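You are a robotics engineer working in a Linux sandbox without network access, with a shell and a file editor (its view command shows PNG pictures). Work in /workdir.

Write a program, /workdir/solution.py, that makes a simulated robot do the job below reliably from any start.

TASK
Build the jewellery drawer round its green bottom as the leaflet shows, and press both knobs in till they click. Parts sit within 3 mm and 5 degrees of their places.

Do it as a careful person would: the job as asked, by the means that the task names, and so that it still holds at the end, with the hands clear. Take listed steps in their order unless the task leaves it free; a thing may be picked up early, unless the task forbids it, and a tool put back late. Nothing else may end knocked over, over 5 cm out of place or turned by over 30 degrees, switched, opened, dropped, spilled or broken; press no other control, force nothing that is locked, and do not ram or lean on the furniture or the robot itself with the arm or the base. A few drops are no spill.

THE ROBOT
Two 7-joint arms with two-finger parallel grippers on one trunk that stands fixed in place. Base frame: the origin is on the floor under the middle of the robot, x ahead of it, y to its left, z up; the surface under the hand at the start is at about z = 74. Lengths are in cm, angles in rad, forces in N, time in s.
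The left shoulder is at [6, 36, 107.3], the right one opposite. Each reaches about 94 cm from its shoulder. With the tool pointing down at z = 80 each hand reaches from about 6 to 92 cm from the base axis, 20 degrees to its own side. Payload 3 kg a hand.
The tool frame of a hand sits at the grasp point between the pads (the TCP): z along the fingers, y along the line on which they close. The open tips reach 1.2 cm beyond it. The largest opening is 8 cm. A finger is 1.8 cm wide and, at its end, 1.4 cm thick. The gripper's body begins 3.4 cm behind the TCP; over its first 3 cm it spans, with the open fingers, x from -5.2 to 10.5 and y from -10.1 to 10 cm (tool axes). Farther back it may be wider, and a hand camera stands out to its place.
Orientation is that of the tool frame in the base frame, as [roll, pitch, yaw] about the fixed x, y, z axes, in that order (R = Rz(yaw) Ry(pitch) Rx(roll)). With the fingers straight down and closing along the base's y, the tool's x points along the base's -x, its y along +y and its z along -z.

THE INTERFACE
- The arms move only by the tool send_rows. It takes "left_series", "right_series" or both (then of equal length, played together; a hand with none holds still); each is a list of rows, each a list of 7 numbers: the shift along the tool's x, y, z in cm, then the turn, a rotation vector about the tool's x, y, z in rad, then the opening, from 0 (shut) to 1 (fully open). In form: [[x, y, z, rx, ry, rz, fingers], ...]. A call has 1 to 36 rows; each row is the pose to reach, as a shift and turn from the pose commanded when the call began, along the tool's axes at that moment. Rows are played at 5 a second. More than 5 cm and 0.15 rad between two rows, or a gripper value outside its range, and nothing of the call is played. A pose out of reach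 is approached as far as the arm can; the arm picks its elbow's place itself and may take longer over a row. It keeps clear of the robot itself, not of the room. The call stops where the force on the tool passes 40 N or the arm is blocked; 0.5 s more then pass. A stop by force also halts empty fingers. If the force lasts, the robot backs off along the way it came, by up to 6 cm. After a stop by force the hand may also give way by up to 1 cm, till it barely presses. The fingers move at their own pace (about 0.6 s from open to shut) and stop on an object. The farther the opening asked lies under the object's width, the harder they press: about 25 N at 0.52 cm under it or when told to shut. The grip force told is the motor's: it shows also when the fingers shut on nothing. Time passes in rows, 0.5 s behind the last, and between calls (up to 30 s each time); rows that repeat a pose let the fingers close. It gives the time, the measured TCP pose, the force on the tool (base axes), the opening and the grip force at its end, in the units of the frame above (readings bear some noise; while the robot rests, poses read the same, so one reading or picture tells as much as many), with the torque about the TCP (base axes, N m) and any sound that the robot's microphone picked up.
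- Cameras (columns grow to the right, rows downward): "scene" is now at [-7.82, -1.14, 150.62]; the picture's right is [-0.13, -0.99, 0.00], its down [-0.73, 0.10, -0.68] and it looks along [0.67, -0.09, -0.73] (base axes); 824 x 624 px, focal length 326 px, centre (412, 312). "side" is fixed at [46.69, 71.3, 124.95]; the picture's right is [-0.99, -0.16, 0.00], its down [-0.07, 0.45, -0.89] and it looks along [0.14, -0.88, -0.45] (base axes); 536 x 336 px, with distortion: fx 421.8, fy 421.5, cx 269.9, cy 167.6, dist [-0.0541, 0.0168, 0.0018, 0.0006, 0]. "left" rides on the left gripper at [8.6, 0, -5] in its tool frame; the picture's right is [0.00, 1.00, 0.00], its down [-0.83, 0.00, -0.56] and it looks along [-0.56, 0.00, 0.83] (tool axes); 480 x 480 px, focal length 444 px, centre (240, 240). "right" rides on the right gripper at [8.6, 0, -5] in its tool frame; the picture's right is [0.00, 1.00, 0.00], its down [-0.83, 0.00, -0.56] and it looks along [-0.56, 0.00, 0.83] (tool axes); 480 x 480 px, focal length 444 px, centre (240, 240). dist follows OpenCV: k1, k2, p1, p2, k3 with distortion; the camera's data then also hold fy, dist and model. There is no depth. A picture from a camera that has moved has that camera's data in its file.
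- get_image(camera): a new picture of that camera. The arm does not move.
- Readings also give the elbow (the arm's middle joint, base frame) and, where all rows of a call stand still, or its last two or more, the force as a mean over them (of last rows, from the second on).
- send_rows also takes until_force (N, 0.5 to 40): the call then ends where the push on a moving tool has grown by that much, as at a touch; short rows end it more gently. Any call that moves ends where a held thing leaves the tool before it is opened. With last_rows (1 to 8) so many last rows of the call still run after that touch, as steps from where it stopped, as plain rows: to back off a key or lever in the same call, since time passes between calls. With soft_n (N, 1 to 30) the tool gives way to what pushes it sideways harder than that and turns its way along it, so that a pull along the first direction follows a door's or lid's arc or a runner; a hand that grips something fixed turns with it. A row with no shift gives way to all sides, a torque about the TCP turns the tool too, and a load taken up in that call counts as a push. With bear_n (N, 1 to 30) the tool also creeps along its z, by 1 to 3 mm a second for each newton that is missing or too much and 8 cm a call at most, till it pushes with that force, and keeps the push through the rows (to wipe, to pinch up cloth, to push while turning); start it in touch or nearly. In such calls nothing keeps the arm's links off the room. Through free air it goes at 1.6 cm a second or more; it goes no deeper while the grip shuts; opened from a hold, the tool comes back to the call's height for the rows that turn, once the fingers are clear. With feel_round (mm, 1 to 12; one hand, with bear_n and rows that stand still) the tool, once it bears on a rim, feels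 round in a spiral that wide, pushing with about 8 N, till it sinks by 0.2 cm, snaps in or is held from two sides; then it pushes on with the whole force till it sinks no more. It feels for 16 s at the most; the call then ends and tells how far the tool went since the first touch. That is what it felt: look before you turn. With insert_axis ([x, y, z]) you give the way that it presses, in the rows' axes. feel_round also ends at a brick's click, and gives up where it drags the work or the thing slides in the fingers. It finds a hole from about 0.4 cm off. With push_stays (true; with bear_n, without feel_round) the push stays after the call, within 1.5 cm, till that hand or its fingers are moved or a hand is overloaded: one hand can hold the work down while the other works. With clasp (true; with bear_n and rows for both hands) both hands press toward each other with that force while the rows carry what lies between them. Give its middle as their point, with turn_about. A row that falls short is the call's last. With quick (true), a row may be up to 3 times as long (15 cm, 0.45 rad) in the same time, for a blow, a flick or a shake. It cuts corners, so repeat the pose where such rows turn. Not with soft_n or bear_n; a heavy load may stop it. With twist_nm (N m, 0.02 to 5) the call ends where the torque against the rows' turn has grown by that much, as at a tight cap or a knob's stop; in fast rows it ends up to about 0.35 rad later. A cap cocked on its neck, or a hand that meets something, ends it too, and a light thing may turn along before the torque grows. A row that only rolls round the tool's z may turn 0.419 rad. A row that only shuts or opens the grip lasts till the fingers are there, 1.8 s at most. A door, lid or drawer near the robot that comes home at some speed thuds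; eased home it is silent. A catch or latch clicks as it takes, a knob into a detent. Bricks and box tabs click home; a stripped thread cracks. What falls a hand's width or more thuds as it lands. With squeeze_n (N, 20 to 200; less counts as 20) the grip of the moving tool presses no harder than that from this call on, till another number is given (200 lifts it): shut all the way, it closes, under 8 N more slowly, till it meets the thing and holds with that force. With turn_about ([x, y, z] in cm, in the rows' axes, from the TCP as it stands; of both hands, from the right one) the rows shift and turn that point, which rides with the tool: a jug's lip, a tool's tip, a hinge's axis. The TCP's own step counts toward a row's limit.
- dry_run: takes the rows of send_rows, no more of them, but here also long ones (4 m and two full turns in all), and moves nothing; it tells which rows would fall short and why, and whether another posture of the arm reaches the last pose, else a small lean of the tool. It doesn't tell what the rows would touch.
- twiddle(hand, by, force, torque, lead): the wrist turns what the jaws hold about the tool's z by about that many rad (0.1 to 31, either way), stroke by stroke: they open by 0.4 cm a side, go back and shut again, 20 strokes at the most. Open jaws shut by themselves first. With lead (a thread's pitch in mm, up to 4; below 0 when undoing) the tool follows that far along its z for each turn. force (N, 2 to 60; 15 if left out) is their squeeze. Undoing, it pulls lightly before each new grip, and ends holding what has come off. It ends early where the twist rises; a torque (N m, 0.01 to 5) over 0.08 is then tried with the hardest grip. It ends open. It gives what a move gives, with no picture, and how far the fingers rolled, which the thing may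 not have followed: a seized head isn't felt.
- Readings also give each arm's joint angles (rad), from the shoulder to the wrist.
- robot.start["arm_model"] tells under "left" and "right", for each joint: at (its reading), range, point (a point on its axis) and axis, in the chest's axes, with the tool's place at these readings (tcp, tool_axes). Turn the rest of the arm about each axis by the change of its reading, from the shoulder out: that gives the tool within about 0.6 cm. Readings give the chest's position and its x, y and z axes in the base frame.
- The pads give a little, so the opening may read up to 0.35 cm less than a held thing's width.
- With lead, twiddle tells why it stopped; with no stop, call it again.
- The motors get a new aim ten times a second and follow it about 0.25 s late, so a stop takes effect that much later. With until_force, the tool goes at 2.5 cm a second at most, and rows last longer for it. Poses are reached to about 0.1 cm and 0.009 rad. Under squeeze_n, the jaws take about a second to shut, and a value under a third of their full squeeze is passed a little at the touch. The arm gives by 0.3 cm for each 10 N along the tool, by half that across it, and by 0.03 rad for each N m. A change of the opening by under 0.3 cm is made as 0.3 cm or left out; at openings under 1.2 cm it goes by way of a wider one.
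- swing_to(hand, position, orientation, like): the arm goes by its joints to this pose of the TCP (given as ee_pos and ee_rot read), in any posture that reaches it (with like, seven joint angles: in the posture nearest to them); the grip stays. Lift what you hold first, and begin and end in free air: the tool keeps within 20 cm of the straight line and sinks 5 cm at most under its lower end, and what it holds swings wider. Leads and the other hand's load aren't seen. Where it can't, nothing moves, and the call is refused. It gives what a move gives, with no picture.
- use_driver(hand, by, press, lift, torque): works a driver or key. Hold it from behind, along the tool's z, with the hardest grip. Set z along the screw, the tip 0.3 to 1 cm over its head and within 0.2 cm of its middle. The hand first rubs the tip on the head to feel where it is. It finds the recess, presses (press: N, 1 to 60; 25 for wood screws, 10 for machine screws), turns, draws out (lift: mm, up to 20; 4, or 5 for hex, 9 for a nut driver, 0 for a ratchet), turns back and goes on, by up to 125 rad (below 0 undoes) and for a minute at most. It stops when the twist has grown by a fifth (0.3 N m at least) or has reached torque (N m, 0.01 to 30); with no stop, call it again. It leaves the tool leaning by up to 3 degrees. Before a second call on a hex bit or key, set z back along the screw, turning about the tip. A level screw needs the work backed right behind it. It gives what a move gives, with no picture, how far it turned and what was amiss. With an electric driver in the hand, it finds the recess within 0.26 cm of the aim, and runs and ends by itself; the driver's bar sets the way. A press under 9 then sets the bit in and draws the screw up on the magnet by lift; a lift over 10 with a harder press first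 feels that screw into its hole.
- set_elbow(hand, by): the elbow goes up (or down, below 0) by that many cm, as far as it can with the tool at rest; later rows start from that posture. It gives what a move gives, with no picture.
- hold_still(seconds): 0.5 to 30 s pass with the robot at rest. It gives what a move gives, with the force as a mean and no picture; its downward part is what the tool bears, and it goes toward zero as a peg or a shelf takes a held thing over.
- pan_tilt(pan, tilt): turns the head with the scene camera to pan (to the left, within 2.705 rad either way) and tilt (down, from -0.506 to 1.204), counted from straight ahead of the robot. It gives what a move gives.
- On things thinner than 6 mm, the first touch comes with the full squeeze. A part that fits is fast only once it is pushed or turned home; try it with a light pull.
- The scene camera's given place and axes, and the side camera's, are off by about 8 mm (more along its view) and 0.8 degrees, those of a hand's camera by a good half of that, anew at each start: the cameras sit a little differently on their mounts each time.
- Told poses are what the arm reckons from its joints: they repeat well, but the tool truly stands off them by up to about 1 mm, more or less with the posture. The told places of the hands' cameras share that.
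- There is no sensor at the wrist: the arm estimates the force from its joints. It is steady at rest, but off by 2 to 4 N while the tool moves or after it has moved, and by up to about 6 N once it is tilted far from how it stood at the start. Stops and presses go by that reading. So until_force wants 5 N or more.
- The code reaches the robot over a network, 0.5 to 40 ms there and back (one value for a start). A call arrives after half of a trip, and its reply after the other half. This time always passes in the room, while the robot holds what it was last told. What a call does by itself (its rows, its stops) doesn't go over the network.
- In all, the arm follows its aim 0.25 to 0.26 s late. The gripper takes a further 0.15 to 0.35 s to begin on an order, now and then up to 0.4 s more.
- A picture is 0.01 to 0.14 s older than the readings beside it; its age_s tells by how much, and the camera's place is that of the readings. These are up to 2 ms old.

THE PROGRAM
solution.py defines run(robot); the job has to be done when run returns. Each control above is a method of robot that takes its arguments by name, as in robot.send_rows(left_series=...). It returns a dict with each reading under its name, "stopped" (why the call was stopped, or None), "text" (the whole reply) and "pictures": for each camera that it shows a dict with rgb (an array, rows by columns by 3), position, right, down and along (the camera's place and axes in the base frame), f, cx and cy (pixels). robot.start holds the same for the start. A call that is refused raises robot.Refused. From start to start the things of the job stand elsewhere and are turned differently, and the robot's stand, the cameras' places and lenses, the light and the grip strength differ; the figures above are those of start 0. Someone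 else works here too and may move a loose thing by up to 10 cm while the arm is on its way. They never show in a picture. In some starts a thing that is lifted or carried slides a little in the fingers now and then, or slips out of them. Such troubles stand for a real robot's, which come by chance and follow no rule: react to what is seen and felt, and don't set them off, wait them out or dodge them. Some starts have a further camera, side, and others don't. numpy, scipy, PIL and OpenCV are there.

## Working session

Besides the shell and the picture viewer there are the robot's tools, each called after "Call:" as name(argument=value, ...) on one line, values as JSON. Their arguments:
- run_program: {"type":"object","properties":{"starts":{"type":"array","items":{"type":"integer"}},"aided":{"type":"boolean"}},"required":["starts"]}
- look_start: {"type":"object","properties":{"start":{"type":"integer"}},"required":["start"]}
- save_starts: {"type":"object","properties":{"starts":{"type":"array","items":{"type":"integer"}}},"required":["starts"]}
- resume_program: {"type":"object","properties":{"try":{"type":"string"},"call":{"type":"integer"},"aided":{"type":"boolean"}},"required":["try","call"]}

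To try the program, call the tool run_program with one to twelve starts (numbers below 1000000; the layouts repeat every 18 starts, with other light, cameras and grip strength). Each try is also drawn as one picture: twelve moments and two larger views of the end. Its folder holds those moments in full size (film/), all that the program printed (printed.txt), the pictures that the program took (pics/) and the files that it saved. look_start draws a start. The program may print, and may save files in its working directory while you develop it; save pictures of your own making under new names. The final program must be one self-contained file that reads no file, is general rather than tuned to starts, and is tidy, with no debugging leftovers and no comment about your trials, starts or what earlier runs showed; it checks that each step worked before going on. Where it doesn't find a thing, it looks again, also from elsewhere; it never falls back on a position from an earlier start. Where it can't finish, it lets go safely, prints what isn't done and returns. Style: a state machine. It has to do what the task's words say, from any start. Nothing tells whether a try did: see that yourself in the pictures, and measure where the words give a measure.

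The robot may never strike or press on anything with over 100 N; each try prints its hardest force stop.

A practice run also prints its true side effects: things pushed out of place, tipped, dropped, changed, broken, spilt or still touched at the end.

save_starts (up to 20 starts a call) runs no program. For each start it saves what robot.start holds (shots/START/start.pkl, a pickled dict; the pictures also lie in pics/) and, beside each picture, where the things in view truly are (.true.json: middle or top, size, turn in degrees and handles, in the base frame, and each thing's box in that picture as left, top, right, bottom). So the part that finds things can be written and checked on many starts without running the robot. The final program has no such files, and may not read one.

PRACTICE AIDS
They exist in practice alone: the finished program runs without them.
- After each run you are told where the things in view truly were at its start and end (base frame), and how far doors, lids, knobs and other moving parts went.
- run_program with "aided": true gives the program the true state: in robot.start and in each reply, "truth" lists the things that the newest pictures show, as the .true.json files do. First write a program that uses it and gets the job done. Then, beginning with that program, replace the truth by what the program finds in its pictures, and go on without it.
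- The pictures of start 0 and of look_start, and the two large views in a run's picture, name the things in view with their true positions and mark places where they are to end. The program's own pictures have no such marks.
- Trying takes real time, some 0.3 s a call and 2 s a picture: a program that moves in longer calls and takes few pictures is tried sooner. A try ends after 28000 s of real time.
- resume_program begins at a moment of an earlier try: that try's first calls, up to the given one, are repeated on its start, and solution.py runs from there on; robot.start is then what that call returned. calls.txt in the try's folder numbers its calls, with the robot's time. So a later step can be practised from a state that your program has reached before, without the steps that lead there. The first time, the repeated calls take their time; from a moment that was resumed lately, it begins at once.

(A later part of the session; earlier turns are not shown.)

```bash
cd /workdir && sed -n 1,340p dev/p5*.py
```

```text
# ---------------------------------------------------------------------------------------- the job

class State(enum.Enum):
    """The states of the job; each names the method of Job that carries it out."""
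    SURVEY = "survey"
    REVIEW = "review"
    SEARCH = "search"
    PLAN = "plan"
    SLIDE_BOTTOM = "slide_bottom"
    PICK = "pick"
    HOLD_OUT = "hold_out"
    SET_DOWN = "set_down"
    APPROACH = "approach"
    ALIGN = "align"
    LOWER = "lower"
    SNAP_IN = "snap_in"
    LET_GO = "let_go"
    PRESS_HOME = "press_home"
    CHECK = "check"
    PUT_BACK = "put_back"
    RELEASE = "release"
    FINISH = "finish"
    DONE = "done"


class Job:
    """The state machine. Each state returns the next one, or raises Trouble and leaves that to recover."""

    ROUNDS, TROUBLES = 24, 10  # what one step of the leaflet may take at the most
    NUDGES = ((0, 0), (0, 0), (0.08, 0), (-0.08, 0), (0, 0.08), (0, -0.08))

    def __init__(self, robot):
        self.arms = [Arm(robot, "left"), Arm(robot, "right")]
        self.fixed, self.loose, self.built = [], [], {}
        self.missing, self.pending = [], []
        self.mat = self.site = self.move = self.doubtful = None
        self.approved, self.clicked, self.proud = set(), set(), {}
        self.rounds, self.troubles, self.overviews = collections.Counter(), collections.Counter(), 0

    def run(self, state=State.SURVEY):
        while state is not State.DONE:
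            try:
                state = getattr(self, state.value)()
            except Exception as trouble:
                state = self.recover(state, trouble)
        undone = [step.name for step in STEPS if not self.done(step)]
        print("Not done: " + ", ".join(undone) if undone else "The drawer is built and both knobs have clicked.")

    @property
    def arm(self):
        """The working arm."""
        return self.arms[0]

    @property
    def holder(self):
        """The arm that holds something, if one does."""
        return next((arm for arm in self.arms if arm.load), None)

    @property
    def scene(self):
        things = [*self.fixed, *self.loose, *self.built.values()]
        return [thing for thing in things if thing not in self.missing] + [arm.hand() for arm in self.arms[1:] if arm.load]

    @property
    def step(self):
        """The first step of the leaflet whose part is not in the drawer."""
        return next((step for step in STEPS if step.name not in self.built), None)

    @property
    def task(self):
        return self.step.name if self.step else "last check"

    @property
    def bottom(self):
        return self.built["bottom"]

    def done(self, step):
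        return step.name in self.approved and (step.kind != "knob" or step.name in self.clicked)

    def others(self, thing):
        return [other for other in self.scene if other is not thing]

    # -- getting about

    def use(self, arm):
        """Makes an arm the working one, with the other out of the way unless it holds something out."""
        if arm is not self.arm:
            if not self.arm.load:
                self.travel(self.arm.rest)
            self.arms.reverse()
        return arm

    def partner(self, arm):
        return self.arms[arm is self.arm]

    def travel(self, goal, opening=8.0):
        """Takes the working hand up, across and down to a pose; empty fingers are set once they are clear."""
        arm = self.arm
        opening = arm.opening if arm.load else opening
        route = plan_route(arm, goal, arm.gap if arm.load else opening, self.others(arm.load and arm.load.thing))
        if apart(arm.aim, route[0])[0] > 0.1:
            arm.go(route[0], stride=1.5, dwell=0)
        arm.opening = opening
        low = apart(route[-2], goal)[0] > 0.1
        arm.go(*route[1:-1], stride=3.0 if arm.load else 4.0, dwell=0 if low else 2)
        if low:
            arm.go(goal, stride=1.2, dwell=2)

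    def views_of(self, target, distance, count):
        """Pictures of a point from some sides, by the working arm if it gets there."""
        options = []
        for arm in self.arms:
            if not options or len(options[0][1]) < count:
                options.append((arm, list(itertools.islice(vantages(arm, self.partner(arm), target, distance, self.scene), count))))
        arm, poses = max(options, key=lambda option: len(option[1]))
        if not poses:
            raise Trouble("no camera gets a view of the place")
        self.use(arm)
        views = []
        for pose in poses:
            self.travel(pose)
            views.append(arm.look())
        return views

    def overview(self):
        """Pictures of the whole table by both hands, from above all that stands on it; each time from other places."""
        dx, dy, twist = ((0, 0, 0), (-3, 4, 0.3), (-2, -3, -0.3))[self.overviews % 3]
        self.overviews += 1
        views = []
        for arm in self.arms:
            arm.move(shift(z=max(105 - arm.pose[2, 3], 0)) @ arm.aim)
            arm.opening = 8.0
            arm.go(arm.rest)
        for arm in self.arms:
            for x, y, distance, yaw, slant in (
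                    (45, 33, 39.5, 0, 0), (62, 33, 39.5, 0, 0.1), (82, 33, 42, 0, 0.42), (80, 10, 42.5, 0, 0.46),
                    (62, 10, 40, 0, 0.15), (45, 10, 39.5, 0, 0), (56, 8, 41, -1.3, 0.2), (64, 5, 44, -2.4, 0.5),
                    (72, 15, 44, -0.6, 0.55), (66, 28, 42, 1.0, 0.3)):
                target = (x + dx, (y + dy) * arm.side, TABLE)
                arm.move(arm.aiming(target, distance, (yaw + twist * (not yaw)) * arm.side, slant), dwell=2)
                views.append(arm.look())
            arm.go(arm.rest)
        return views

    # -- states: finding things

    def survey(self):
        """Calibrates the hand cameras and finds the whole kit."""
        views = self.overview()
        for arm in self.arms:
            own = [view for view in views if view.arm is arm]
            arm.mount = mean_pose([inverse(view.tool) @ view.told for view in own])
            calibrate(arm, own)
        self.take_stock(Finder(views))
        return State.PLAN

    def take_stock(self, finder):
        found, racks = [], []
        for kinds, count, stance in KIT:
            left = list(kinds)
            for _ in range(count):
                thing, merit = finder.find(left, stance, found + racks)
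                if merit < 0.2 / self.overviews:
                    raise Trouble(f"a {left[0]} is not in sight")
                found.append(thing)
                if len(left) > 1:
                    left.remove(thing.kind)
            for members, height in RACKS:
                if kinds[0] == members[-1]:
                    racks.append(rack_under([thing for thing in found if thing.kind in members], height))
        self.mat = finder.mat
        self.fixed = racks + [thing for thing in found if thing.kind in ("leaflet", "stand")]
        self.loose = [thing for thing in found if thing.kind in HOLDS]
        self.built = {"bottom": next(thing for thing in found if thing.kind == "bottom")}
        self.bottom.pose = self.bottom.pose @ spin(Z, np.pi * (self.bottom.pose[0, 1] < 0))

    def review(self):
        """Looks over the whole table for things that are no longer where they were."""
        views = self.overview()
        for thing in self.loose:
            if thing not in self.missing and refit(replace(thing), views, self.others(thing), 0.1).support < 0.35:
                self.missing.append(thing)
        return State.PLAN

    def search(self):
        """Looks for a missing thing round its last place and then all over the table, and goes close to make sure."""
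        thing, scene = self.missing[0], self.scene
        last = settled(thing.shape, thing.pose, scene)
        for wide in (False, True):
            views = self.overview() if wide else self.views_of([*thing.middle[:2], TABLE], 36, 3)
            places = []
            for pose in Finder(views, self.mat).sightings(thing.kind, scene) + [last]:
                place = carry(pose, thing.shape.middle)
                if len(places) < 3 and all(norm(place - earlier) > 5 for earlier in places):
                    places.append(place)
                    finder = Finder(self.views_of(place, 20 + 0.55 * thing.shape.size.max(), 3), self.mat)
                    poses = [pose for pose in [last] + finder.sightings(thing.kind, scene)
                             if norm(carry(pose, thing.shape.middle) - place) < 5]
                    match, support = finder.match(thing.kind, poses[:10], scene)
                    if support > 0.5 - 0.02 * self.troubles[self.task]:
                        return self.found_again(thing, match)
        raise Trouble(f"the {thing.kind} is not in sight")

    def found_again(self, thing, match):
        print(f"found the {thing.kind} at {match.middle.round(1)}")
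        self.missing.remove(thing)
        if norm(match.middle - thing.middle) > 1:
            thing.failures.clear()
        if thing is not self.bottom:
            thing.pose, thing.steady = match.pose, match.steady
            return State.PLAN
        ahead = thing.pose[:3, 1] if len(self.built) > 1 else X
        motion = match.pose @ spin(Z, np.pi * (match.pose[:3, 1] @ ahead < 0)) @ inverse(thing.pose)
        for part in self.built.values():
            part.pose = motion @ part.pose
        self.site = None
        self.approved.clear()
        self.pending = [State.CHECK]
        return State.PLAN

    def track(self, thing, views, reach):
        """Measures a resting thing anew, and makes sure that it is there."""
        start, lenience = thing.pose, 0.85 ** len(thing.failures)
        fit = refit(thing, views, self.scene, reach)
        if fit.support < 0.42 * lenience or (thing.steady and fit.weakest < 0.25 * lenience):
            thing.pose = start
            raise Lost(thing, "is not where it was")

    # -- states: deciding what comes next

    def plan(self):
        """Chooses between searching, clearing the site, sliding the bottom and the leaflet's next step."""
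        step = self.step
        self.rounds[self.task] += 1
        if self.rounds[self.task] > self.ROUNDS or self.troubles[self.task] > self.TROUBLES:
            return State.FINISH
        if self.holder:
            self.use(self.partner(self.holder))
            return self.begin(self.moves_from_hand(step))
        if self.missing:
            return State.SEARCH
        if self.pending:
            return self.pending.pop()
        if step is None:
            return State.FINISH
        racks = [thing for thing in self.fixed if thing.kind == "rack"]
        free = [thing for thing in self.loose if room(thing.corners, racks) > -0.2]
        if len(self.built) > 1:
            self.site = self.bottom.pose
        elif self.site is None:
            self.site = plan_site(self.bottom, free, self.fixed, self.arms)
        obstacles = in_the_way(free, self.bottom.pose, self.site)
        sited = len(self.built) > 1 or "bottom" in self.approved
        for thing in obstacles:
            if thing.kind != step.kind or not sited:
                return self.begin(self.moves_aside(thing, self.arms))
        if not sited:
            return State.SLIDE_BOTTOM
        things = sorted(obstacles or [thing for thing in self.loose if thing.kind == step.kind],
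                        key=lambda thing: (len(thing.failures) // 3, not thing.upright, norm(thing.middle - self.site[:3, 3])))
        return self.begin(itertools.chain(
            *[self.moves_onward(thing, step, self.arms) for thing in things],
            *[moves for thing in things for moves in (self.moves_to_hand(thing), self.moves_aside(thing, self.arms, step))]))

    def begin(self, moves):
        """Takes the first of the moves that its arm can make."""
        for move in itertools.islice(moves, 40):
            pick, place = move.grip.on(move.thing), move.seat.locate() @ move.grip.tool
            goals = [pick @ shift(z=-9), pick, shift(z=move.seat.entry + 5) @ place, shift(z=move.seat.release) @ place]
            if move.arm.reaches(self.partner(move.arm), *goals):
                self.move = move
                return State.PICK
        raise Trouble("the hands find no way to move the next part")

    def moves_onward(self, thing, step, arms):
        """Moves that take an upright part into the drawer, or a lying knob into the stand."""
        scene = self.others(thing)
        if thing.upright:
            count = LIKE_TURNED.get(step.kind, 1)
            seats = [Seat(lambda turn=turn: guided_pose(step, self.built) @ spin(Z, turn), list(self.built.values()),
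                          step.entry, step.release, self.bottom.pose[:3, :2] @ step.dodge, step)
                     for turn in np.arange(count) * 2 * np.pi / count]
            yield from plan_moves(thing, upright_grips(step.kind, step.hold), seats, arms, scene)
        elif thing.kind == "knob" and abs(thing.pose[2, 2]) < 0.3:
            thing.pose = thing.pose @ spin(Z, np.arctan2(-thing.pose[2, 1], -thing.pose[2, 0]))
            for leans, askew in (((0.85, 0.75), 0.1), ((-0.5,), 0.12), ((0.65, -0.4), 0.22)):
                yield from itertools.islice(plan_moves(thing, knob_grips(leans), self.stand_seats(askew), arms, scene), 8)

    def stand_seats(self, lean):
        """The free holes of the stand, for a knob that comes leaning toward the upright hand."""
        stand = next(thing for thing in self.fixed if thing.kind == "stand")
        askew, seats = shift(z=0.45) @ spin(Y, lean) @ shift(z=-0.45), []
        for x, turn in itertools.product((-2.5, 2.5), np.arange(12) * np.pi / 6):
            hole = shift(x, 0, 0.55) @ spin(Z, turn)
            if room(carry(stand.pose @ hole, [[0, 0, 1.4]]), self.loose) > 1:
                seats.append(Seat(lambda pose=hole @ askew: stand.pose @ pose, [stand], 0.7, 0.28, rests=inverse(askew)))
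        return seats

    def moves_to_hand(self, thing):
        """Moves that take a lying board by its edges and hold it out upright for the other hand."""
        if thing.shape.size.max() < 10 or abs(thing.pose[2, 2]) > 0.7:
            return
        scene, length = self.others(thing), thing.shape.size.argmax()
        grips = [grip for grip in square_grips(thing) if abs(grip.tool[2, 1]) > 0.99
                 and abs(grip.tool[length, 3] - HOLDS[thing.kind][0][0][length]) > 5.9]
        for grip in usable(thing, with_skews(thing, grips), self.arms, scene):
            for arm in self.arms:
                tools = [shift(x, y * arm.side, 92) @ spin(X, arm.side * np.pi / 2) @ spin(Z, roll)
                         for x, y, roll in itertools.product((58, 50, 66), (0, 12, -12), (0, np.pi))]
                seats = [Seat(lambda pose=tool @ inverse(grip.tool): pose, offer=True,
                              cost=-0.1 * min(norm(tool[:2, 3] - self.site[:2, 3]), 20))
                         for tool in tools if (tool @ inverse(grip.tool))[2, 2] > 0]
                yield from itertools.islice(plan_moves(thing, [grip], seats, [arm], scene), 3)

    def moves_from_hand(self, step):
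        """Moves by which the free hand takes over the board that the other holds out."""
        thing = self.holder.load.thing
        if step and thing.kind == step.kind:
            yield from self.moves_onward(thing, step, [self.arm])
        yield from self.moves_aside(thing, [self.arm], grips=list(upright_grips(thing.kind, 0)))

    def moves_aside(self, thing, arms, step=None, grips=None):
        """Moves that lay a thing on a free spot: more upright if that can be, and so that a step can go on."""
        scene = self.others(thing)
        crowd = scene + [Thing("drawer", pose, DRAWER) for pose in (self.site, self.bottom.pose) if pose is not None]
        spots, options = free_spots(thing.middle, self.mat, crowd, arms), stances(thing.kind)
        present = max(options, key=lambda stance: stance[2, :3] @ thing.pose[2, :3])
        for stance in [stance for stance in options if stance[2, 2] > present[2, 2] + 0.3] + [present]:
            landed = [replace(grip, landing=landing(thing.shape, grip, stance)) for grip in grips or square_grips(thing)]
            landed = [grip for grip in landed if grip.landing is not None]
            for grip in usable(thing, landed if grips else with_skews(thing, landed), arms, scene):
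                seats = [Seat(lambda pose=pose_of(spot * [1, 1, 0], turn * Z) @ grip.landing: pose,
                              rests=inverse(grip.landing) @ stance, cost=cost)
                         for (cost, spot), turn in itertools.product(spots, np.arange(8) * np.pi / 4)]
                for move in itertools.islice(plan_moves(thing, [grip], seats, arms, scene), 60):
                    laid = Thing(thing.kind, move.seat.locate() @ move.seat.rests)
                    if (room(laid.skin, crowd) > 2.5 and self.mat.distance(laid.skin).max() < -1
                            and (not step or stance is not options[0] or self.leads_on(thing, laid.pose, step))):
```

```bash
cd /workdir && sed -n 341,700p dev/p5*.py; cat dev/dbg.py dev/score.py dev/ctx.py
```

```text
                        yield move

    def leads_on(self, thing, pose, step):
        """Whether a step could go on if a thing lay at a pose."""
        before, thing.pose = thing.pose, pose
        move = next(self.moves_onward(thing, step, self.arms), None)
        thing.pose = before
        return move is not None

    # -- states: moving things

    def slide_bottom(self):
        """Draws the bottom to the site under the fingertips, stroke by stroke."""
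        bottom = self.bottom
        for stroke in range(16):
            self.track(bottom, self.views_of(bottom.middle, 30, 1), 0.7 if stroke else 0.3)
            if off_site(bottom.pose, self.site) < 0.7:
                self.site = bottom.pose
                self.approved.add("bottom")
                return State.CHECK
            scene = self.others(bottom)
            touches = ((plan_touch([point], 3.0, way, yaw_of(bottom.pose), self.arms, scene), way, pose)
                       for point, way, pose in plan_strokes(bottom, self.site, scene))
            touch, way, pose = next((option for option in touches if option[0]), (None, None, None))
            if not touch:
                break
            arm, tool = touch
            self.use(arm)
            self.travel(shift(z=1.2) @ tool, 3.0)
            if not arm.feel(shift(z=-0.6) @ tool, 6):
                raise Lost(bottom, "is not under the fingers")
            arm.move(shift(z=-0.35) @ arm.aim, stride=0.2)
            turn = wrap(yaw_of(pose) - yaw_of(bottom.pose))
            arm.move(nudged(arm.aim, np.r_[way, turn * Z], arm.aim[:3, 3]), stride=0.4)
            arm.go(shift(z=1.5) @ arm.aim, stride=0.4)
            bottom.pose = pose
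        self.site = None
        raise Trouble("the bottom does not get to its site")

    def pick(self):
        """Goes in on a thing by the hand's camera and grips it."""
        thing, grip, seat = self.move.thing, self.move.grip, self.move.seat
        arm, planned = self.use(self.move.arm), thing.middle
        self.travel(grip.on(thing) @ shift(z=-9))
        first = arm.look()
        self.track(thing, [first], 0.25)
        if norm(thing.middle - planned) > 0.5:
            return State.PLAN
        arm.opening = grip.opening
        arm.go(grip.on(thing) @ shift(z=-3.2), stride=1.2, dwell=3)
        self.track(thing, [first, arm.look()], 0.08)
        tool = grip.on(thing)
        arm.settle(tool @ shift(z=-2.2), np.zeros((1, 3)), 0.09)
        if arm.feel(tool, 8, 0.3) and apart(arm.pose, tool)[0] > 0.25:
            arm.go(arm.aim @ shift(z=-3), stride=1)
            raise Lost(thing, "is not free for the fingers")
        arm.grip(0, squeeze_n=25 if thing.shape.colour == "red" else 60)
        if not -0.4 < arm.gap - grip.width < 0.25:
            gap = arm.gap
            arm.grip(grip.opening)
            raise Lost(thing, f"is not in the fingers, which have shut to {gap:.1f} cm")
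        giver, origin = self.arms[1], thing.pose
        if giver.load:
            origin = None
            giver.grip(8)
            giver.go(giver.aim @ shift(z=-8), giver.rest)
        arm.load = Load(thing, grip, origin, arm.look(), self.scene)
        arm.go(shift(z=1.2) @ arm.aim, stride=0.3, dwell=0)
        return State.HOLD_OUT if seat.offer else State.APPROACH if seat.anchors else State.SET_DOWN

    def hold_out(self):
        """Holds a board upright in the air."""
        arm, load = self.arm, self.arm.load
        self.travel(self.move.seat.locate() @ inverse(load.pose))
        if load.watch(arm.look(), self.scene):
            self.travel(self.move.seat.locate() @ inverse(load.pose))
        load.thing.pose, load.thing.steady = arm.pose @ load.pose, False
        return State.PLAN

    def set_down(self):
        """Lowers the held thing onto a free spot till it touches."""
        arm, load, seat = self.arm, self.arm.load, self.move.seat
        tool, corners = seat.locate() @ inverse(load.first), load.thing.shape.corners
        sag = carry(tool @ load.first, corners)[:, 2].min() - carry(tool @ load.pose, corners)[:, 2].min()
        self.travel(shift(z=seat.entry + max(sag, 0)) @ tool)
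        if arm.feel(shift(z=-0.4) @ tool, 6) and arm.pose[2, 3] > tool[2, 3] + 0.9:
            raise Trouble(f"something is in the way of the {load.thing.kind}")
        return State.LET_GO

    # -- states: fitting a part

    def seat_tool(self, height):
        """The tool's pose with the held thing at a height over its seat."""
        seat = self.move.seat
        low = max(seat.release + 0.1, seat.entry - 1.6) if seat.entry > 1 else 0.05
        dodge = np.multiply(seat.dodge, np.clip((height - low) / max(seat.entry - 0.4 - low, 0.1), 0, 1))
        nudge = self.bottom.pose[:3, :2] @ self.NUDGES[self.move.attempt]
        return pose_of(height * Z + dodge + nudge) @ seat.locate() @ inverse(self.arm.load.pose)

    def height(self):
        """How far the held thing is over its seat."""
        return self.arm.pose[2, 3] - self.seat_tool(0)[2, 3]

    def sight_in(self):
        """Measures the held thing, and the seat's anchors in a new picture and the first."""
        load, anchors = self.arm.load, self.move.seat.anchors
        views = self.move.views = self.move.views[:1] + [self.arm.look()]
        load.watch(views[-1], self.scene)
        for view in views:
            view.load = Thing(load.thing.kind, view.tool @ load.pose)
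        fit = Fit(anchors, views, resting(0.12, 0.004, 0.07), self.others(load.thing)).ground()
        if fit.support < 0.3:
            fit.undo()
            raise Trouble(f"the place for the {load.thing.kind} is not where it was")

    def approach(self):
        """Carries the part over its seat and looks at both."""
        self.travel(self.seat_tool(self.move.seat.entry + 5))
        self.move.views = []
        self.sight_in()
        return State.ALIGN

    def align(self):
        """Looks again from close by and brings the part exactly over its seat."""
        arm, seat = self.arm, self.move.seat
        arm.go(self.seat_tool(seat.entry + 0.9), stride=0.8, dwell=2)
        self.sight_in()
        if hand_room(self.seat_tool(seat.release), arm.gap, self.others(self.move.thing)) < -0.5:
            raise Trouble(f"the {self.move.thing.kind} sits too far askew in the fingers")
        arm.settle(self.seat_tool(seat.entry + 0.4), carry(arm.load.pose, self.move.thing.shape.bounds.corners))
        return State.LOWER

    def lower(self):
        """Lowers the part by feel, watching that it does not swing in the fingers; if it is caught, it is lifted again."""
        arm, move, seat = self.arm, self.move, self.move.seat
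        arm.clicks, last, swung = 0, seat.release or -0.4, False
        for height in np.linspace(seat.entry + 0.4, last, 2 + int((seat.entry - last) / 0.9))[1:]:
            arm.trim()
            touched = arm.feel(self.seat_tool(height))
            if arm.load.size > 10 or (seat.step and (touched or height == last)):
                swung = arm.load.watch(arm.look(), self.scene) and self.askew() > 0.2
            if touched or swung:
                break
        if seat.step and not swung and not seat.release and move.thing.kind != "knob":
            self.push_down(seat.step)
        if not swung and self.height() < seat.release + 0.45:
            return State.SNAP_IN if seat.step and move.thing.kind == "knob" else State.LET_GO
        print(f"the {move.thing.kind} is caught {self.height():.2f} cm over its seat")
        arm.go(shift(z=seat.entry + 0.7 - self.height()) @ arm.aim, stride=0.4, dwell=0)
        if move.attempt + 1 == len(self.NUDGES):
            raise Trouble(f"the {move.thing.kind} does not go in")
        move.attempt += 1
        return State.ALIGN

    def askew(self):
        """How far the held thing's ends or edges lie off their places, apart from its height."""
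        corners = carry(self.arm.load.pose, self.move.thing.shape.bounds.corners)
        return norm(carry(self.arm.pose, corners) - carry(self.seat_tool(self.height()), corners)).max()

    def push_down(self, step):
        """Seats a board that stands a little high: off the bottom's rim if it may rest on that, else by a push."""
        arm, outward = self.arm, self.bottom.pose[:3, :2] @ step.outward
        if 0.1 < self.height() < 1.2:
            arm.feel(self.seat_tool(-0.9), 14, 0.1)
        if 0.3 < self.height() < 0.8 and outward.any():
            arm.move(pose_of(0.3 * outward) @ arm.aim, stride=0.1)
            arm.feel(pose_of(0.3 * outward) @ self.seat_tool(-0.6), 10, 0.1)
            arm.feel(self.seat_tool(self.height()), 8, 0.1)

    def snap_in(self):
        """Presses the held knob in till it clicks."""
        arm = self.arm
        for force in (20, 30):
            if not arm.clicks:
                arm.feel(shift(z=-2) @ arm.aim, force, 0.1)
        if arm.clicks:
            self.clicked.add(self.move.seat.step.name)
        return State.LET_GO

    def let_go(self):
        """Opens the fingers and lifts the hand clear."""
        arm, thing, seat = self.arm, self.move.thing, self.move.seat
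        thing.pose, thing.steady = seat.locate() @ seat.rests, True
        if seat.step:
            self.loose.remove(thing)
            self.built[seat.step.name] = thing
        arm.grip(arm.gap + (0.55 if seat.anchors else 1.0))
        arm.go(shift(z=max(2.5, TABLE + 6.6 - arm.aim[2, 3])) @ arm.aim, stride=0.6, dwell=0)
        if not seat.step:
            if not seat.anchors and thing not in self.missing:
                self.track(thing, self.views_of(thing.middle, 20 + 0.55 * thing.shape.size.max(), 2), 0.3)
            return State.PLAN
        self.doubtful = seat.step
        return State.PRESS_HOME if thing.kind == "pull" or (thing.kind == "knob" and not arm.clicks) else State.CHECK

    def press_home(self):
        """Presses a part down with the shut fingertips, and feels how high it stands."""
        step = self.doubtful
        part, pose = self.built[step.name], guided_pose(step, self.built)
        size, force = part.shape.size, {"pull": 20, "knob": 30, "roll": 7, "pillow": 7}.get(step.kind, 14)
        along = np.eye(3)[size[:2].argmax()] * size[:2].max()
        self.proud[step.name] = 0.0
        for share in (-0.3, 0.3) if norm(along) > 6 else (0,):
            top = share * along + part.shape.high[2] * Z
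            points = carry(pose, [top + [u, v, 0] for u, v in ((0, 0), (0, 0.4), (0, -0.4), (0.4, 0), (-0.4, 0))])
            touch = plan_touch(points, 0.0, np.zeros(3), yaw_of(pose), self.arms, self.others(part))
            if touch:
                arm, tool = touch
                self.use(arm).grip(0, squeeze_n=20)
                self.travel(shift(z=max(step.entry, 2) + 0.6) @ tool, 0.0)
                arm.clicks = 0
                arm.feel(shift(z=-0.6) @ tool, 6)
                if force > 7:
                    arm.feel(shift(z=-2) @ arm.aim, force, 0.1)
                self.proud[step.name] = max(self.proud[step.name], arm.pose[2, 3] - tool[2, 3])
                if arm.clicks:
                    self.clicked.add(step.name)
                arm.go(shift(z=2) @ arm.aim, stride=0.5, dwell=0)
        return State.CHECK

    # -- states: checking

    def check(self):
        """Looks at the drawer; presses down a part that stands high, and takes out one that is not in its place."""
        views = self.views_of(self.bottom.middle + 2 * Z, 27, 2)
        for reach in (0.2, 1.0):
            whole = Fit(list(self.built.values()), views, resting(reach, 0.06 * reach, 0.08), self.scene)
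            if whole.support > 0.35:
                break
            whole.undo()
        else:
            raise Lost(self.bottom, "is not where it was")
        if "end" not in self.built:
            Fit([self.bottom], views, resting(0.12, 0.008, 1e-4), self.scene)
        flaws = [(step, self.flaw(step, views)) for step in STEPS if step.name in self.built]
        whole.ground()
        for step, flaw in reversed(flaws):
            if not flaw:
                self.approved.add(step.name)
                continue
            print(f"the {step.name} {flaw}")
            self.approved.discard(step.name)
            if flaw == "stands high" and step.name not in self.proud:
                self.doubtful = step
                return State.PRESS_HOME
            if not any(mate[0] == step.name for later in STEPS if later.name in self.built for mate in later.mates):
                self.take_out(step)
        return State.PLAN

    def flaw(self, step, views):
        """Measures a built-in part, and tells what is wrong with it, if anything."""
        part, scene = self.built[step.name], self.others(self.built[step.name])
        size = part.shape.size.max()
        if step.kind.endswith("divider") and "front cover" in self.built:
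            return None
        if step.name in self.approved and "end" in self.built:
            glance = Fit([replace(part)], views, resting(0.04, 0.05 / size, 0.03), scene)
            if glance.support > 0.25 or glance.count < 60:
                return None
        seated = Fit([part], views, resting(0.12, 0.15 / size, 1e-4), scene)
        probe = replace(part, steady=False)
        free = refit(probe, views, scene, 0.25)
        rise = (probe.corners - part.corners)[:, 2].max()
        off = inverse(guided_pose(step, self.built)) @ drawer_frame(step.name, part, self.bottom.pose) @ PLACES[step.name]
        LOG.write(f"  FLAW {step.name}: off {off[:3, 3].round(2)} turned {yaw_of(off):.3f} support {seated.support:.2f} free {free.support:.2f} rise {rise:.2f} proud {self.proud.get(step.name)}\n")  # DEV
        if step.name in self.clicked:
            return None
        if free.support > seated.support + 0.12 and rise > 0.25 and self.proud.get(step.name, 1) > 0.3:
            return "stands high"
        if seated.support < 0.25:
            return "is not in its place"
        if norm(off[:2, 3]) > 0.27 or abs(yaw_of(off)) > min(0.07, 0.6 / size):
            return "sits askew"
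        return None

    def take_out(self, step):
        """Counts a part as loose again; it is looked for and then fitted anew."""
        part = self.built.pop(step.name)
        self.loose.append(part)
        self.missing.append(part)
        self.proud.pop(step.name, None)
        self.troubles[step.name] += 1

    # -- states: trouble and the end

    def recover(self, state, trouble):
        """Tells the state that follows a trouble."""
        print(f"{state.value}: {trouble}")
        self.troubles[self.task] += 1
        count = self.troubles[self.task]
        if isinstance(trouble, Lost) and trouble.thing not in self.missing:
            self.missing.append(trouble.thing)
        if state in (State.PICK, State.HOLD_OUT, State.APPROACH, State.ALIGN, State.LOWER):
            self.move.thing.failures.append((self.move.arm, self.move.grip))
        self.pending = [State.CHECK] + [State.REVIEW] * (count % 2 == 0) if self.built else []
        if state in (State.FINISH, State.RELEASE) and count > self.TROUBLES:
            return State.DONE
        if self.holder:
            return State.RELEASE if state is State.PUT_BACK or count > self.TROUBLES else State.PUT_BACK
        if count > self.TROUBLES:
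            return State.FINISH
        return State.PLAN if self.built else State.SURVEY

    def put_back(self):
        """Chooses where the held thing is set down after a trouble: where it came from, or on a free spot."""
        arm = self.use(self.holder)
        load, origin = arm.load, arm.load.origin
        arm.load.origin, load.thing.pose = None, arm.pose @ load.pose
        if origin is not None:
            self.move = Move(load.thing, arm, load.grip, Seat(lambda: origin))
        else:
            self.move = next(self.moves_aside(load.thing, [arm], grips=[replace(load.grip, skew=None)]), None)
        return State.SET_DOWN if self.move else State.RELEASE

    def release(self):
        """Lets the held thing straight down till it touches, and opens the fingers."""
        arm = self.use(self.holder)
        load = arm.load
        arm.feel(shift(z=TABLE - arm.aim[2, 3]) @ arm.aim, 6, 0.4)
        load.thing.pose = arm.pose @ load.pose
        arm.grip(arm.gap + 1.5)
        arm.move(shift(z=7) @ arm.aim, stride=0.6)
        raise Lost(load.thing, "has been let go")

    def finish(self):
        """Takes both hands clear."""
        if self.holder:
            return State.PUT_BACK
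        for arm in self.arms:
            arm.move(shift(z=max(TABLE + 14 - arm.aim[2, 3], 0)) @ arm.aim, stride=1.5)
        for arm in list(self.arms):
            self.travel(self.use(arm).rest)
        return State.DONE


def run(robot):
    Job(robot).run()
exec(open('/workdir/dev/off.py').read())
def things_of(ds): return [Thing(k,p,None if c is None else Shape([Hull(h) for h in c]),st) for k,p,c,st in ds]
class Run:
    def __init__(s,pre):
        s.dir=glob.glob(f'/workdir/runs/{pre}*')[0];d=pickle.load(open(s.dir+'/debug.pkl','rb'));s.V,s.F,s.S=d['views'],d['fits'],d['snaps'];s.arms={n:FA(n) for n in('left','right')}
    def view(s,n):
        d=s.V[n];a=s.arms[d['hand']];a.pose=d['tool'];a.gap=d['gap'];a.mat=d['mat']
        if n>44 or not np.allclose(d['correction'],np.eye(4)): a.correction=d['correction']
        T=d['told'];return View(dict(rgb=cv2.imread(s.dir+'/v%04d.jpg'%n)[...,::-1],f=d['f'],cx=d['cx'],cy=d['cy'],position=T[:3,3],right=T[:3,0],down=T[:3,1],along=T[:3,2]),a)
    def fit(s,k):
        f=s.F[k];V=[s.view(n) for n in f['views']]
        for v,l in zip(V,f['loads']):
            if l: v.load=things_of(l)[0]
        return things_of(f['things']),V,things_of(f['scene']),f
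    def show(s,i,crop=480,gain=1.3,**o):
        T,V,S,f=s.fit(i);return [overlay(v,T,S,crop=crop,gain=gain,**o) for v in V]
    def raw(s,n,gain=1.3): return (255*(cv2.imread(s.dir+'/v%04d.jpg'%n)/255.)**(1/gain)).astype(np.uint8)
def sheet(ims,cols=3,f='/workdir/tmp/a.png'):
    h=max(i.shape[0] for i in ims);w=max(i.shape[1] for i in ims);ims=[cv2.copyMakeBorder(i,0,h-i.shape[0]+2,0,w-i.shape[1]+2,cv2.BORDER_CONSTANT) for i in ims]
    ims+=[ims[0]*0]*(-len(ims)%cols);cv2.imwrite(f,np.vstack([np.hstack(ims[i:i+cols]) for i in range(0,len(ims),cols)]))
class Rb:
    class Refused(Exception): pass
    def dry_run(s,**k): return {'text':'ok'}
def job_at(R,n):
    d=R.S[n];r=Rb();r.start=pickle.load(open('/workdir/shots/0/start.pkl','rb'));J=Job(r)
    for a,v in zip(J.arms,d['arms']): vars(a).update(v);a.robot=r;a.load=None
    J.fixed,J.loose=things_of(d['fixed']),things_of(d['loose']);J.built=dict(zip(d['built'],things_of(d['built'].values())))
    J.mat=Hull(d['mat']);vars(J).update(d['plain']);J.missing=[J.loose[i] if i>=0 else J.bottom for i in d['missing']];J.pending=[State(p) for p in d['pending']]
    return J
import sys,glob,pickle,re,numpy as np
def score(d):
    D=pickle.load(open(d+'/debug.pkl','rb'));L=open(d+'/log.txt').read()
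    last={}
    for n in sorted(D['views']):
        T=D['views'][n]['truth']
        if sum(t['name'] in('drawer side','drawer face','drawer end','lined drawer bottom') for t in T)>=4: last=T
    out=''
    if last:
        b=[t for t in last if t['name']=='lined drawer bottom'][0];a=np.radians(b['yaw']);a=a if np.sin(a)<0 else a+np.pi
        R=np.array([[np.cos(a),np.sin(a),0],[-np.sin(a),np.cos(a),0],[0,0,1]])
        P={'drawer face':[(0,-6.7,2.5)],'drawer end':[(0,6.4,2.5)],'drawer side':[(-9.8,.7,2.5),(9.8,.7,2.5)],'long divider':[(0,0,1.75)],'short divider':[(-3.2,0,1.75),(3.2,0,1.75)],'ring roll':[(-6.4,v,1.85) for v in(-1.25,-3.1,-4.95)],'watch pillow':[(6.4,-3.1,2.3)],'small cover':[(0,-3.1,2.9),(0,3.1,2.9)],'drawer pull':[(-5.8,-8,2.9),(5.8,-8,2.9)],'ebony knob':[(0,-3.1,3.75),(0,3.1,3.75)]}
        E=[]
        for t in last:
            if t['name'] in P:
                p=R@(np.array(t['centre'])-[*b['centre'][:2],74]);e=min(np.linalg.norm(p-q) for q in P[t['name']]);dy=(t['yaw']-b['yaw']+90)%180-90
                E.append((e,t['name'],t['tilt'],0 if 'knob' in t['name'] else dy))
        out='%d parts seen, worst %.2f %s tilt %d yaw %d'%(len(E),*max(E)[:2],max(e[2] for e in E),max(abs(e[3]) for e in E))
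    print(d.split('/')[-1],out,'snaps',L.count('heard: snap'))
    for l in L.split('\n'):
        m=re.search(r'FLAW (.*): off \[(.*)\] turned (.*) support (.*) free (.*) rise (.*) proud',l)
        if m:
            if max(map(abs,map(float,m[2].split())))<.17 and float(m[4])>.45 and float(m[5])-float(m[4])<.12: continue
            print('   ',l[:170])
        elif l.startswith('['): print('   ',l[:170])
        elif 'Error' in l or 'File "' in l or 'REFUSED' in l: print('   ',l[:170])
    if ' FLIP' in L: print('    FLIP x',L.count(' FLIP'))
for p in sys.argv[1:]:
    for d in sorted(glob.glob(f'/workdir/runs/{p}*')): score(d)
import sys,glob,re
# ctx.py RUN from to [nofit]
d=glob.glob(f'/workdir/runs/{sys.argv[1]}*')[0];a,b=int(sys.argv[2]),int(sys.argv[3]);n=0
for l in open(d+'/log.txt'):
    m=re.match(r'\s*#(\d+)|\[(\d+) |== \w+ #(\d+)|\s*fit\d+ .*?(\d+)\] sup',l)
    if m: n=max(n,int(next(g for g in m.groups() if g)))
    if a<=n<=b and not(len(sys.argv)>4 and l.startswith('  fit')): print(l.rstrip()[:150])
```

```bash
cd /workdir && cat tmp/c1.py; echo ------; cat tmp/c2.py; echo ------; cat dev/off.py; echo -----; cat tmp/t6.py; ls runs
```

```text
exec(open('/workdir/dev/dbg.py').read())
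import os
def pairs_of(views):
    sift, matcher = cv2.SIFT_create(nfeatures=900, contrastThreshold=0.015), cv2.BFMatcher()
    features = []
    for view in views:
        spots, marks = sift.detectAndCompute(cv2.cvtColor(view.rgb, cv2.COLOR_RGB2GRAY), view.clear)
        pixels = np.array([spot.pt for spot in spots]).reshape(-1, 2) - 0.25
        features.append((np.c_[(pixels - view.centre) / view.focal, np.ones(len(spots))], marks))
    pairs = []
    for i, j in itertools.combinations(range(len(views)), 2):
        if min(len(features[i][0]), len(features[j][0])) > 2:
            pairs += [(i, j, *features[i][0][best.queryIdx], *features[j][0][best.trainIdx])
                      for best, next_best in matcher.knnMatch(features[i][1], features[j][1], k=2)
                      if best.distance < 0.72 * next_best.distance]
    return np.array(pairs)
def mk(views,pairs):
    first, second = pairs[:, :2].astype(int).T
    told = np.array([view.told for view in views])
    def miss(values):
        cameras = told @ pose_of(values[:3], values[3:] / 50)
        ray1 = np.einsum("nij,nj->ni", cameras[first, :3, :3], pairs[:, 2:5])
        ray2 = np.einsum("nij,nj->ni", cameras[second, :3, :3], pairs[:, 5:8])
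        base = unit(cameras[first, :3, 3] - cameras[second, :3, 3])
        plane1, plane2 = np.cross(base, ray1), np.cross(base, ray2)
        return views[0].focal * (plane1 * ray2).sum(1) / np.hypot(norm(plane1), norm(plane2))
    return miss
def survey_views(R,h):
    R.arms[h].correction=np.eye(4)
    return [R.view(n) for n,d in R.V.items() if d['hand']==h and d['state']=='survey']
if 'c1' in sys.argv[0]:
  for r in ['018_start%d'%s for s in (40,39,38)]:
    R=Run(r)
    for h in ('left','right'):
        V=survey_views(R,h);P=pairs_of(V);m=mk(V,P);x=np.zeros(6)
        for scale in (10,4,1.5,.8):
            s=least_squares(lambda v:np.r_[m(v)/np.hypot(m(v),scale),.3*v],x);x=s.x
            if r[-2:]=='40' and h=='right':print(scale,x.round(2),s.cost)
        e=abs(m(x));C=np.linalg.inv(s.jac.T@s.jac)
        print(r,h,len(P),(e<1).sum(),np.median(e[e<3]).round(2),x.round(2),np.sqrt(np.diag(C)).round(3),np.bincount(P[e<1,:2].astype(int).ravel()))
------
exec(open('/workdir/tmp/c1.py').read())
def tips(view,gap,top=1.1,a=.93,b=1.43):
    plates=[box((0.87,0.9),(s*(gap/2+lo),s*(gap/2+hi)),(-0.48,top)) for s in(-1,1) for lo,hi in((a,b),)]
    t=view.fingers=view.load=Thing('tips',view.tool,Shape(plates,colour='white'))
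    f=Fit([t],[view],freedom((.3,.35,.1),(1e-5,1e-5,.002),view.camera))
    return f,t
ims=[];D=[]
for r in ['017_start%d'%s for s in (0,24,29)]+['018_start%d'%s for s in (37,38,39,40,41,43,44,45)]:
    R=Run(r)
    for h in ('left','right'):
        ns=[n for n,d in R.V.items() if d['hand']==h and n>46 and d['state']=='pick' and 2.3<d['gap']<5.2]
        out=[]
        for n in ns[:3]:
            v=R.view(n);v.hues
            f,t=tips(v,v.arm.gap);p=np.array([[.9,0,1.1]])
            d=(v.project(carry(t.pose,p))[0]-v.project(carry(v.tool,p))[0])[0]
            out.append('%.2f %s'%(f.support,d.round(1)))
            if f.support>.5 and abs(d).max()<12:D.append(np.r_[d,f.amounts[3]*.1])
        if ns and r[-2:] in('24','38','40','41','43'): ims.append(overlay(v,[t],crop=480))
        if ns: print(r[9:],h[0],*out)
print(np.mean(D,0),np.std(D,0));sheet(ims)
------
import sys,pickle,glob,time,json
import numpy as np,cv2
sys.path.insert(0,'/workdir/dev')
from mont import mont
import layouts
src=''.join(open(f).read() for f in sorted(glob.glob('/workdir/dev/p[0-9]*.py')))
exec(compile(src,'all','exec'))
open('/workdir/tmp/all.py','w').write(src)
np.set_printoptions(precision=3,suppress=True,linewidth=160)
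class FA:
    def __init__(s,n): s.name=n;s.correction=np.eye(4);s.mat=np.log([87,116,117])
def mkview(d,arm):
    t=d['tool']
    if isinstance(t,tuple): T=np.eye(4);T[:3,:3]=t[1];T[:3,3]=t[0];t=T
    arm.pose=t;arm.gap=d.get('gap',8);return View(d,arm)
def survey(s,cal=True):
    f=glob.glob(f'/workdir/runs/*_start{s}/survey.pkl')[0]
    arms={n:FA(n) for n in('left','right')}
    V=[mkview(d,arms[d['hand']]) for d in pickle.load(open(f,'rb'))]
    if cal:
        c=f'/workdir/tmp/cal{s}.pkl'
        try:
            for n,m in pickle.load(open(c,'rb')).items(): arms[n].correction=m
        except FileNotFoundError:
            for a in arms.values(): calibrate(a,[v for v in V if v.arm is a])
            pickle.dump({n:a.correction for n,a in arms.items()},open(c,'wb'))
    return V,arms
STARTS=[0,19,20,22,24,25,28,29,31,33]
def truth(s):
    K={'lined drawer bottom':'bottom','drawer face':'face','drawer end':'end','ring roll':'roll','watch pillow':'pillow','small cover':'cover','drawer pull':'pull'}
    T=layouts.things(s%18);out=[]
    ys=max(t['centre'][1] for t in T if t['name']=='drawer side')
    for t in T:
        k=K.get(t['name'],t['name'])
        if k=='drawer side': k='left side' if t['centre'][1]==ys else 'right side'
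        if k in SHAPES: out.append(Thing(k,shift(*t['centre'][:2],t['foot_top_z'][0])@spin(Z,np.radians(t['yaw']))))
    e=[t for t in out if t.kind=='end'][0].pose[:3,3]
    out.append(Thing('stand',shift(e[0]+15.8,e[1]-29,74)@spin(Z,np.pi/2)))
    return out
def overlay(v,things,scene=(),k=2,crop=True,pad=25,gain=1.):
    tr=v.outline(things,scene);P,r=tr[:,:3],tr[:,12]>0;px=v.project(P)[0]
    im=(255*(v.rgb[...,::-1]/255.)**(1/gain)).astype(np.uint8)
    x0=y0=0
    if crop and len(px):
        x0,y0=np.maximum(px.min(0)-pad,0).astype(int);x1,y1=(px.max(0)+pad).astype(int);im=im[y0:y1,x0:x1]
        if crop is not True: k=crop/max(im.shape[:2])
    im=cv2.resize(im,None,fx=k,fy=k,interpolation=cv2.INTER_CUBIC)
    for p,q in zip(px,r): cv2.circle(im,tuple(np.rint(((p-[x0,y0]+.5)*k-.5)*8).astype(int)),7,(0,255,255) if q else (255,0,255),-1,cv2.LINE_AA,3)
    return im
A3={n:FA(n) for n in('left','right')}
for n,x in pickle.load(open('/workdir/dev/cal3.pkl','rb')).items(): A3[n].correction=pose_of(x[:3],x[3:6])
def v3(name,hand=None):
    d=pickle.load(open(glob.glob(f'/workdir/runs/00[3456]_start3/{name}.pkl')[0],'rb'));return mkview(d,A3[d.get('hand',hand)])
def plan_view(J,extra=(),k=7):
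    im=np.full((int(80*k),int(110*k),3),255,np.uint8)
    f=lambda p:np.rint(np.c_[(55-p[:,1])*k,(105-p[:,0])*k]).astype(np.int32)
    for t in [*J.scene,*extra]:
        for so in t.shape.solids: cv2.polylines(im,[cv2.convexHull(f(carry(t.pose,so.corners)))],True,(0,0,0) if t not in extra else (0,0,255),1,cv2.LINE_AA)
    cv2.polylines(im,[cv2.convexHull(f(J.mat.corners))],True,(0,160,0),1)
    for y in(36,-36): cv2.circle(im,tuple(f(np.array([[6,y]]))[0].tolist()),int(80*k),(255,200,200),1)
    return im
-----
exec(open('/workdir/dev/off.py').read())
class Rb:
    class Refused(Exception): pass
    def dry_run(s,**k): return {'text':'ok'}
def mkjob(s):
    r=Rb();r.start=pickle.load(open(f'/workdir/shots/{s%18}/start.pkl','rb'));J=Job(r);J.overviews=1
    c=f'tmp/stock{s}.pkl'
    try:
        d,m=pickle.load(open(c,'rb'));T=[[Thing(k,p,None if c is None else Shape([Hull(c)])) for k,p,c in g] for g in d];J.fixed,J.loose,J.built,J.mat=T[0],T[1],{'bottom':T[2][0]},Hull(m)
    except FileNotFoundError:
        V,arms=survey(s);J.take_stock(Finder(V));pickle.dump(([[(t.kind,t.pose,t.shape.corners if t.kind=='rack' else None) for t in g] for g in (J.fixed,J.loose,[J.bottom])],J.mat.corners),open(c,'wb'))
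    for a in J.arms: a.aim=a.pose=a.rest
    J.travel=lambda *a:None
    return J
class FL: pass
def tele(J):
    m=J.move;lean=np.degrees(np.arccos(-m.grip.on(m.thing)[2,2].clip(-1,1)));J.arms.sort(key=lambda a:a is not m.arm)
    for a in J.arms: a.load=None;a.aim=a.pose=a.rest
    plan_route(m.arm,m.grip.on(m.thing)@shift(z=-9),8,J.scene)
    m.thing.pose=m.seat.locate()@m.seat.rests;m.thing.steady=True
    if m.seat.offer: m.arm.load=FL();m.arm.load.thing=m.thing;m.arm.aim=m.arm.pose=m.thing.pose@m.grip.tool;m.arm.gap=m.grip.width
    if m.seat.step: J.loose.remove(m.thing);J.built[m.seat.step.name]=m.thing
    return m.arm.name[0].upper()+('' if m.seat.step else '^' if m.seat.offer else '*' if not m.seat.anchors else '+')+m.thing.kind[:6].strip()+('%.0f'%lean if lean>2 else '')+('' if m.grip.square else 's')
def slide(J):
    b=J.bottom;p0=b.pose;n=0
    while off_site(b.pose,J.site)>=.7:
        sc=J.others(b);o=next((pose for pt,way,pose in plan_strokes(b,J.site,sc) if plan_touch([pt],3.,way,yaw_of(b.pose),J.arms,sc)),None)
        if o is None or n>15: raise Trouble('stuck %d off %.1f'%(n,off_site(b.pose,J.site)))
        b.pose=o;n+=1
    J.site=b.pose;J.approved.add('bottom')
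    return 'SITE %s %.0f->%.0f (%d)'%((J.site[:2,3]-p0[:2,3]).round(),np.degrees(yaw_of(p0)),np.degrees(yaw_of(J.site)),n)
def sim(J,until=None):
    L=[]
    try:
        while len(L)<45 and not(until and until(J)):
            st=J.plan()
            if st is State.PICK: L.append(tele(J))
            elif st is State.SLIDE_BOTTOM: L.append(slide(J))
            else: break
        if st is State.FINISH and J.step: L.append('GAVE UP')
    except Trouble as e: L.append('TROUBLE '+str(e))
    return L
if __name__=='__main__' and len(sys.argv)>1 and 't6' in sys.argv[0]:
  for s in map(int,sys.argv[1:]):
    J=mkjob(s);t=time.time();L=sim(J)
    print(s,'%.0fs'%(time.time()-t),*L,flush=True)
002_start1
003_start3
004_start3
005_start3
006_start3
007_start14
008_start14
009_start0
010_start19
010_start20
010_start22
010_start24
010_start25
010_start28
010_start29
010_start31
010_start33
011_start22
012_start22
013_start22
014_start22
015_start0
015_start19
015_start20
015_start24
015_start29
015_start33
016_start3
017_start0
017_start24
017_start29
018_start37
018_start38
018_start39
018_start40
018_start41
018_start43
018_start44
018_start45
```

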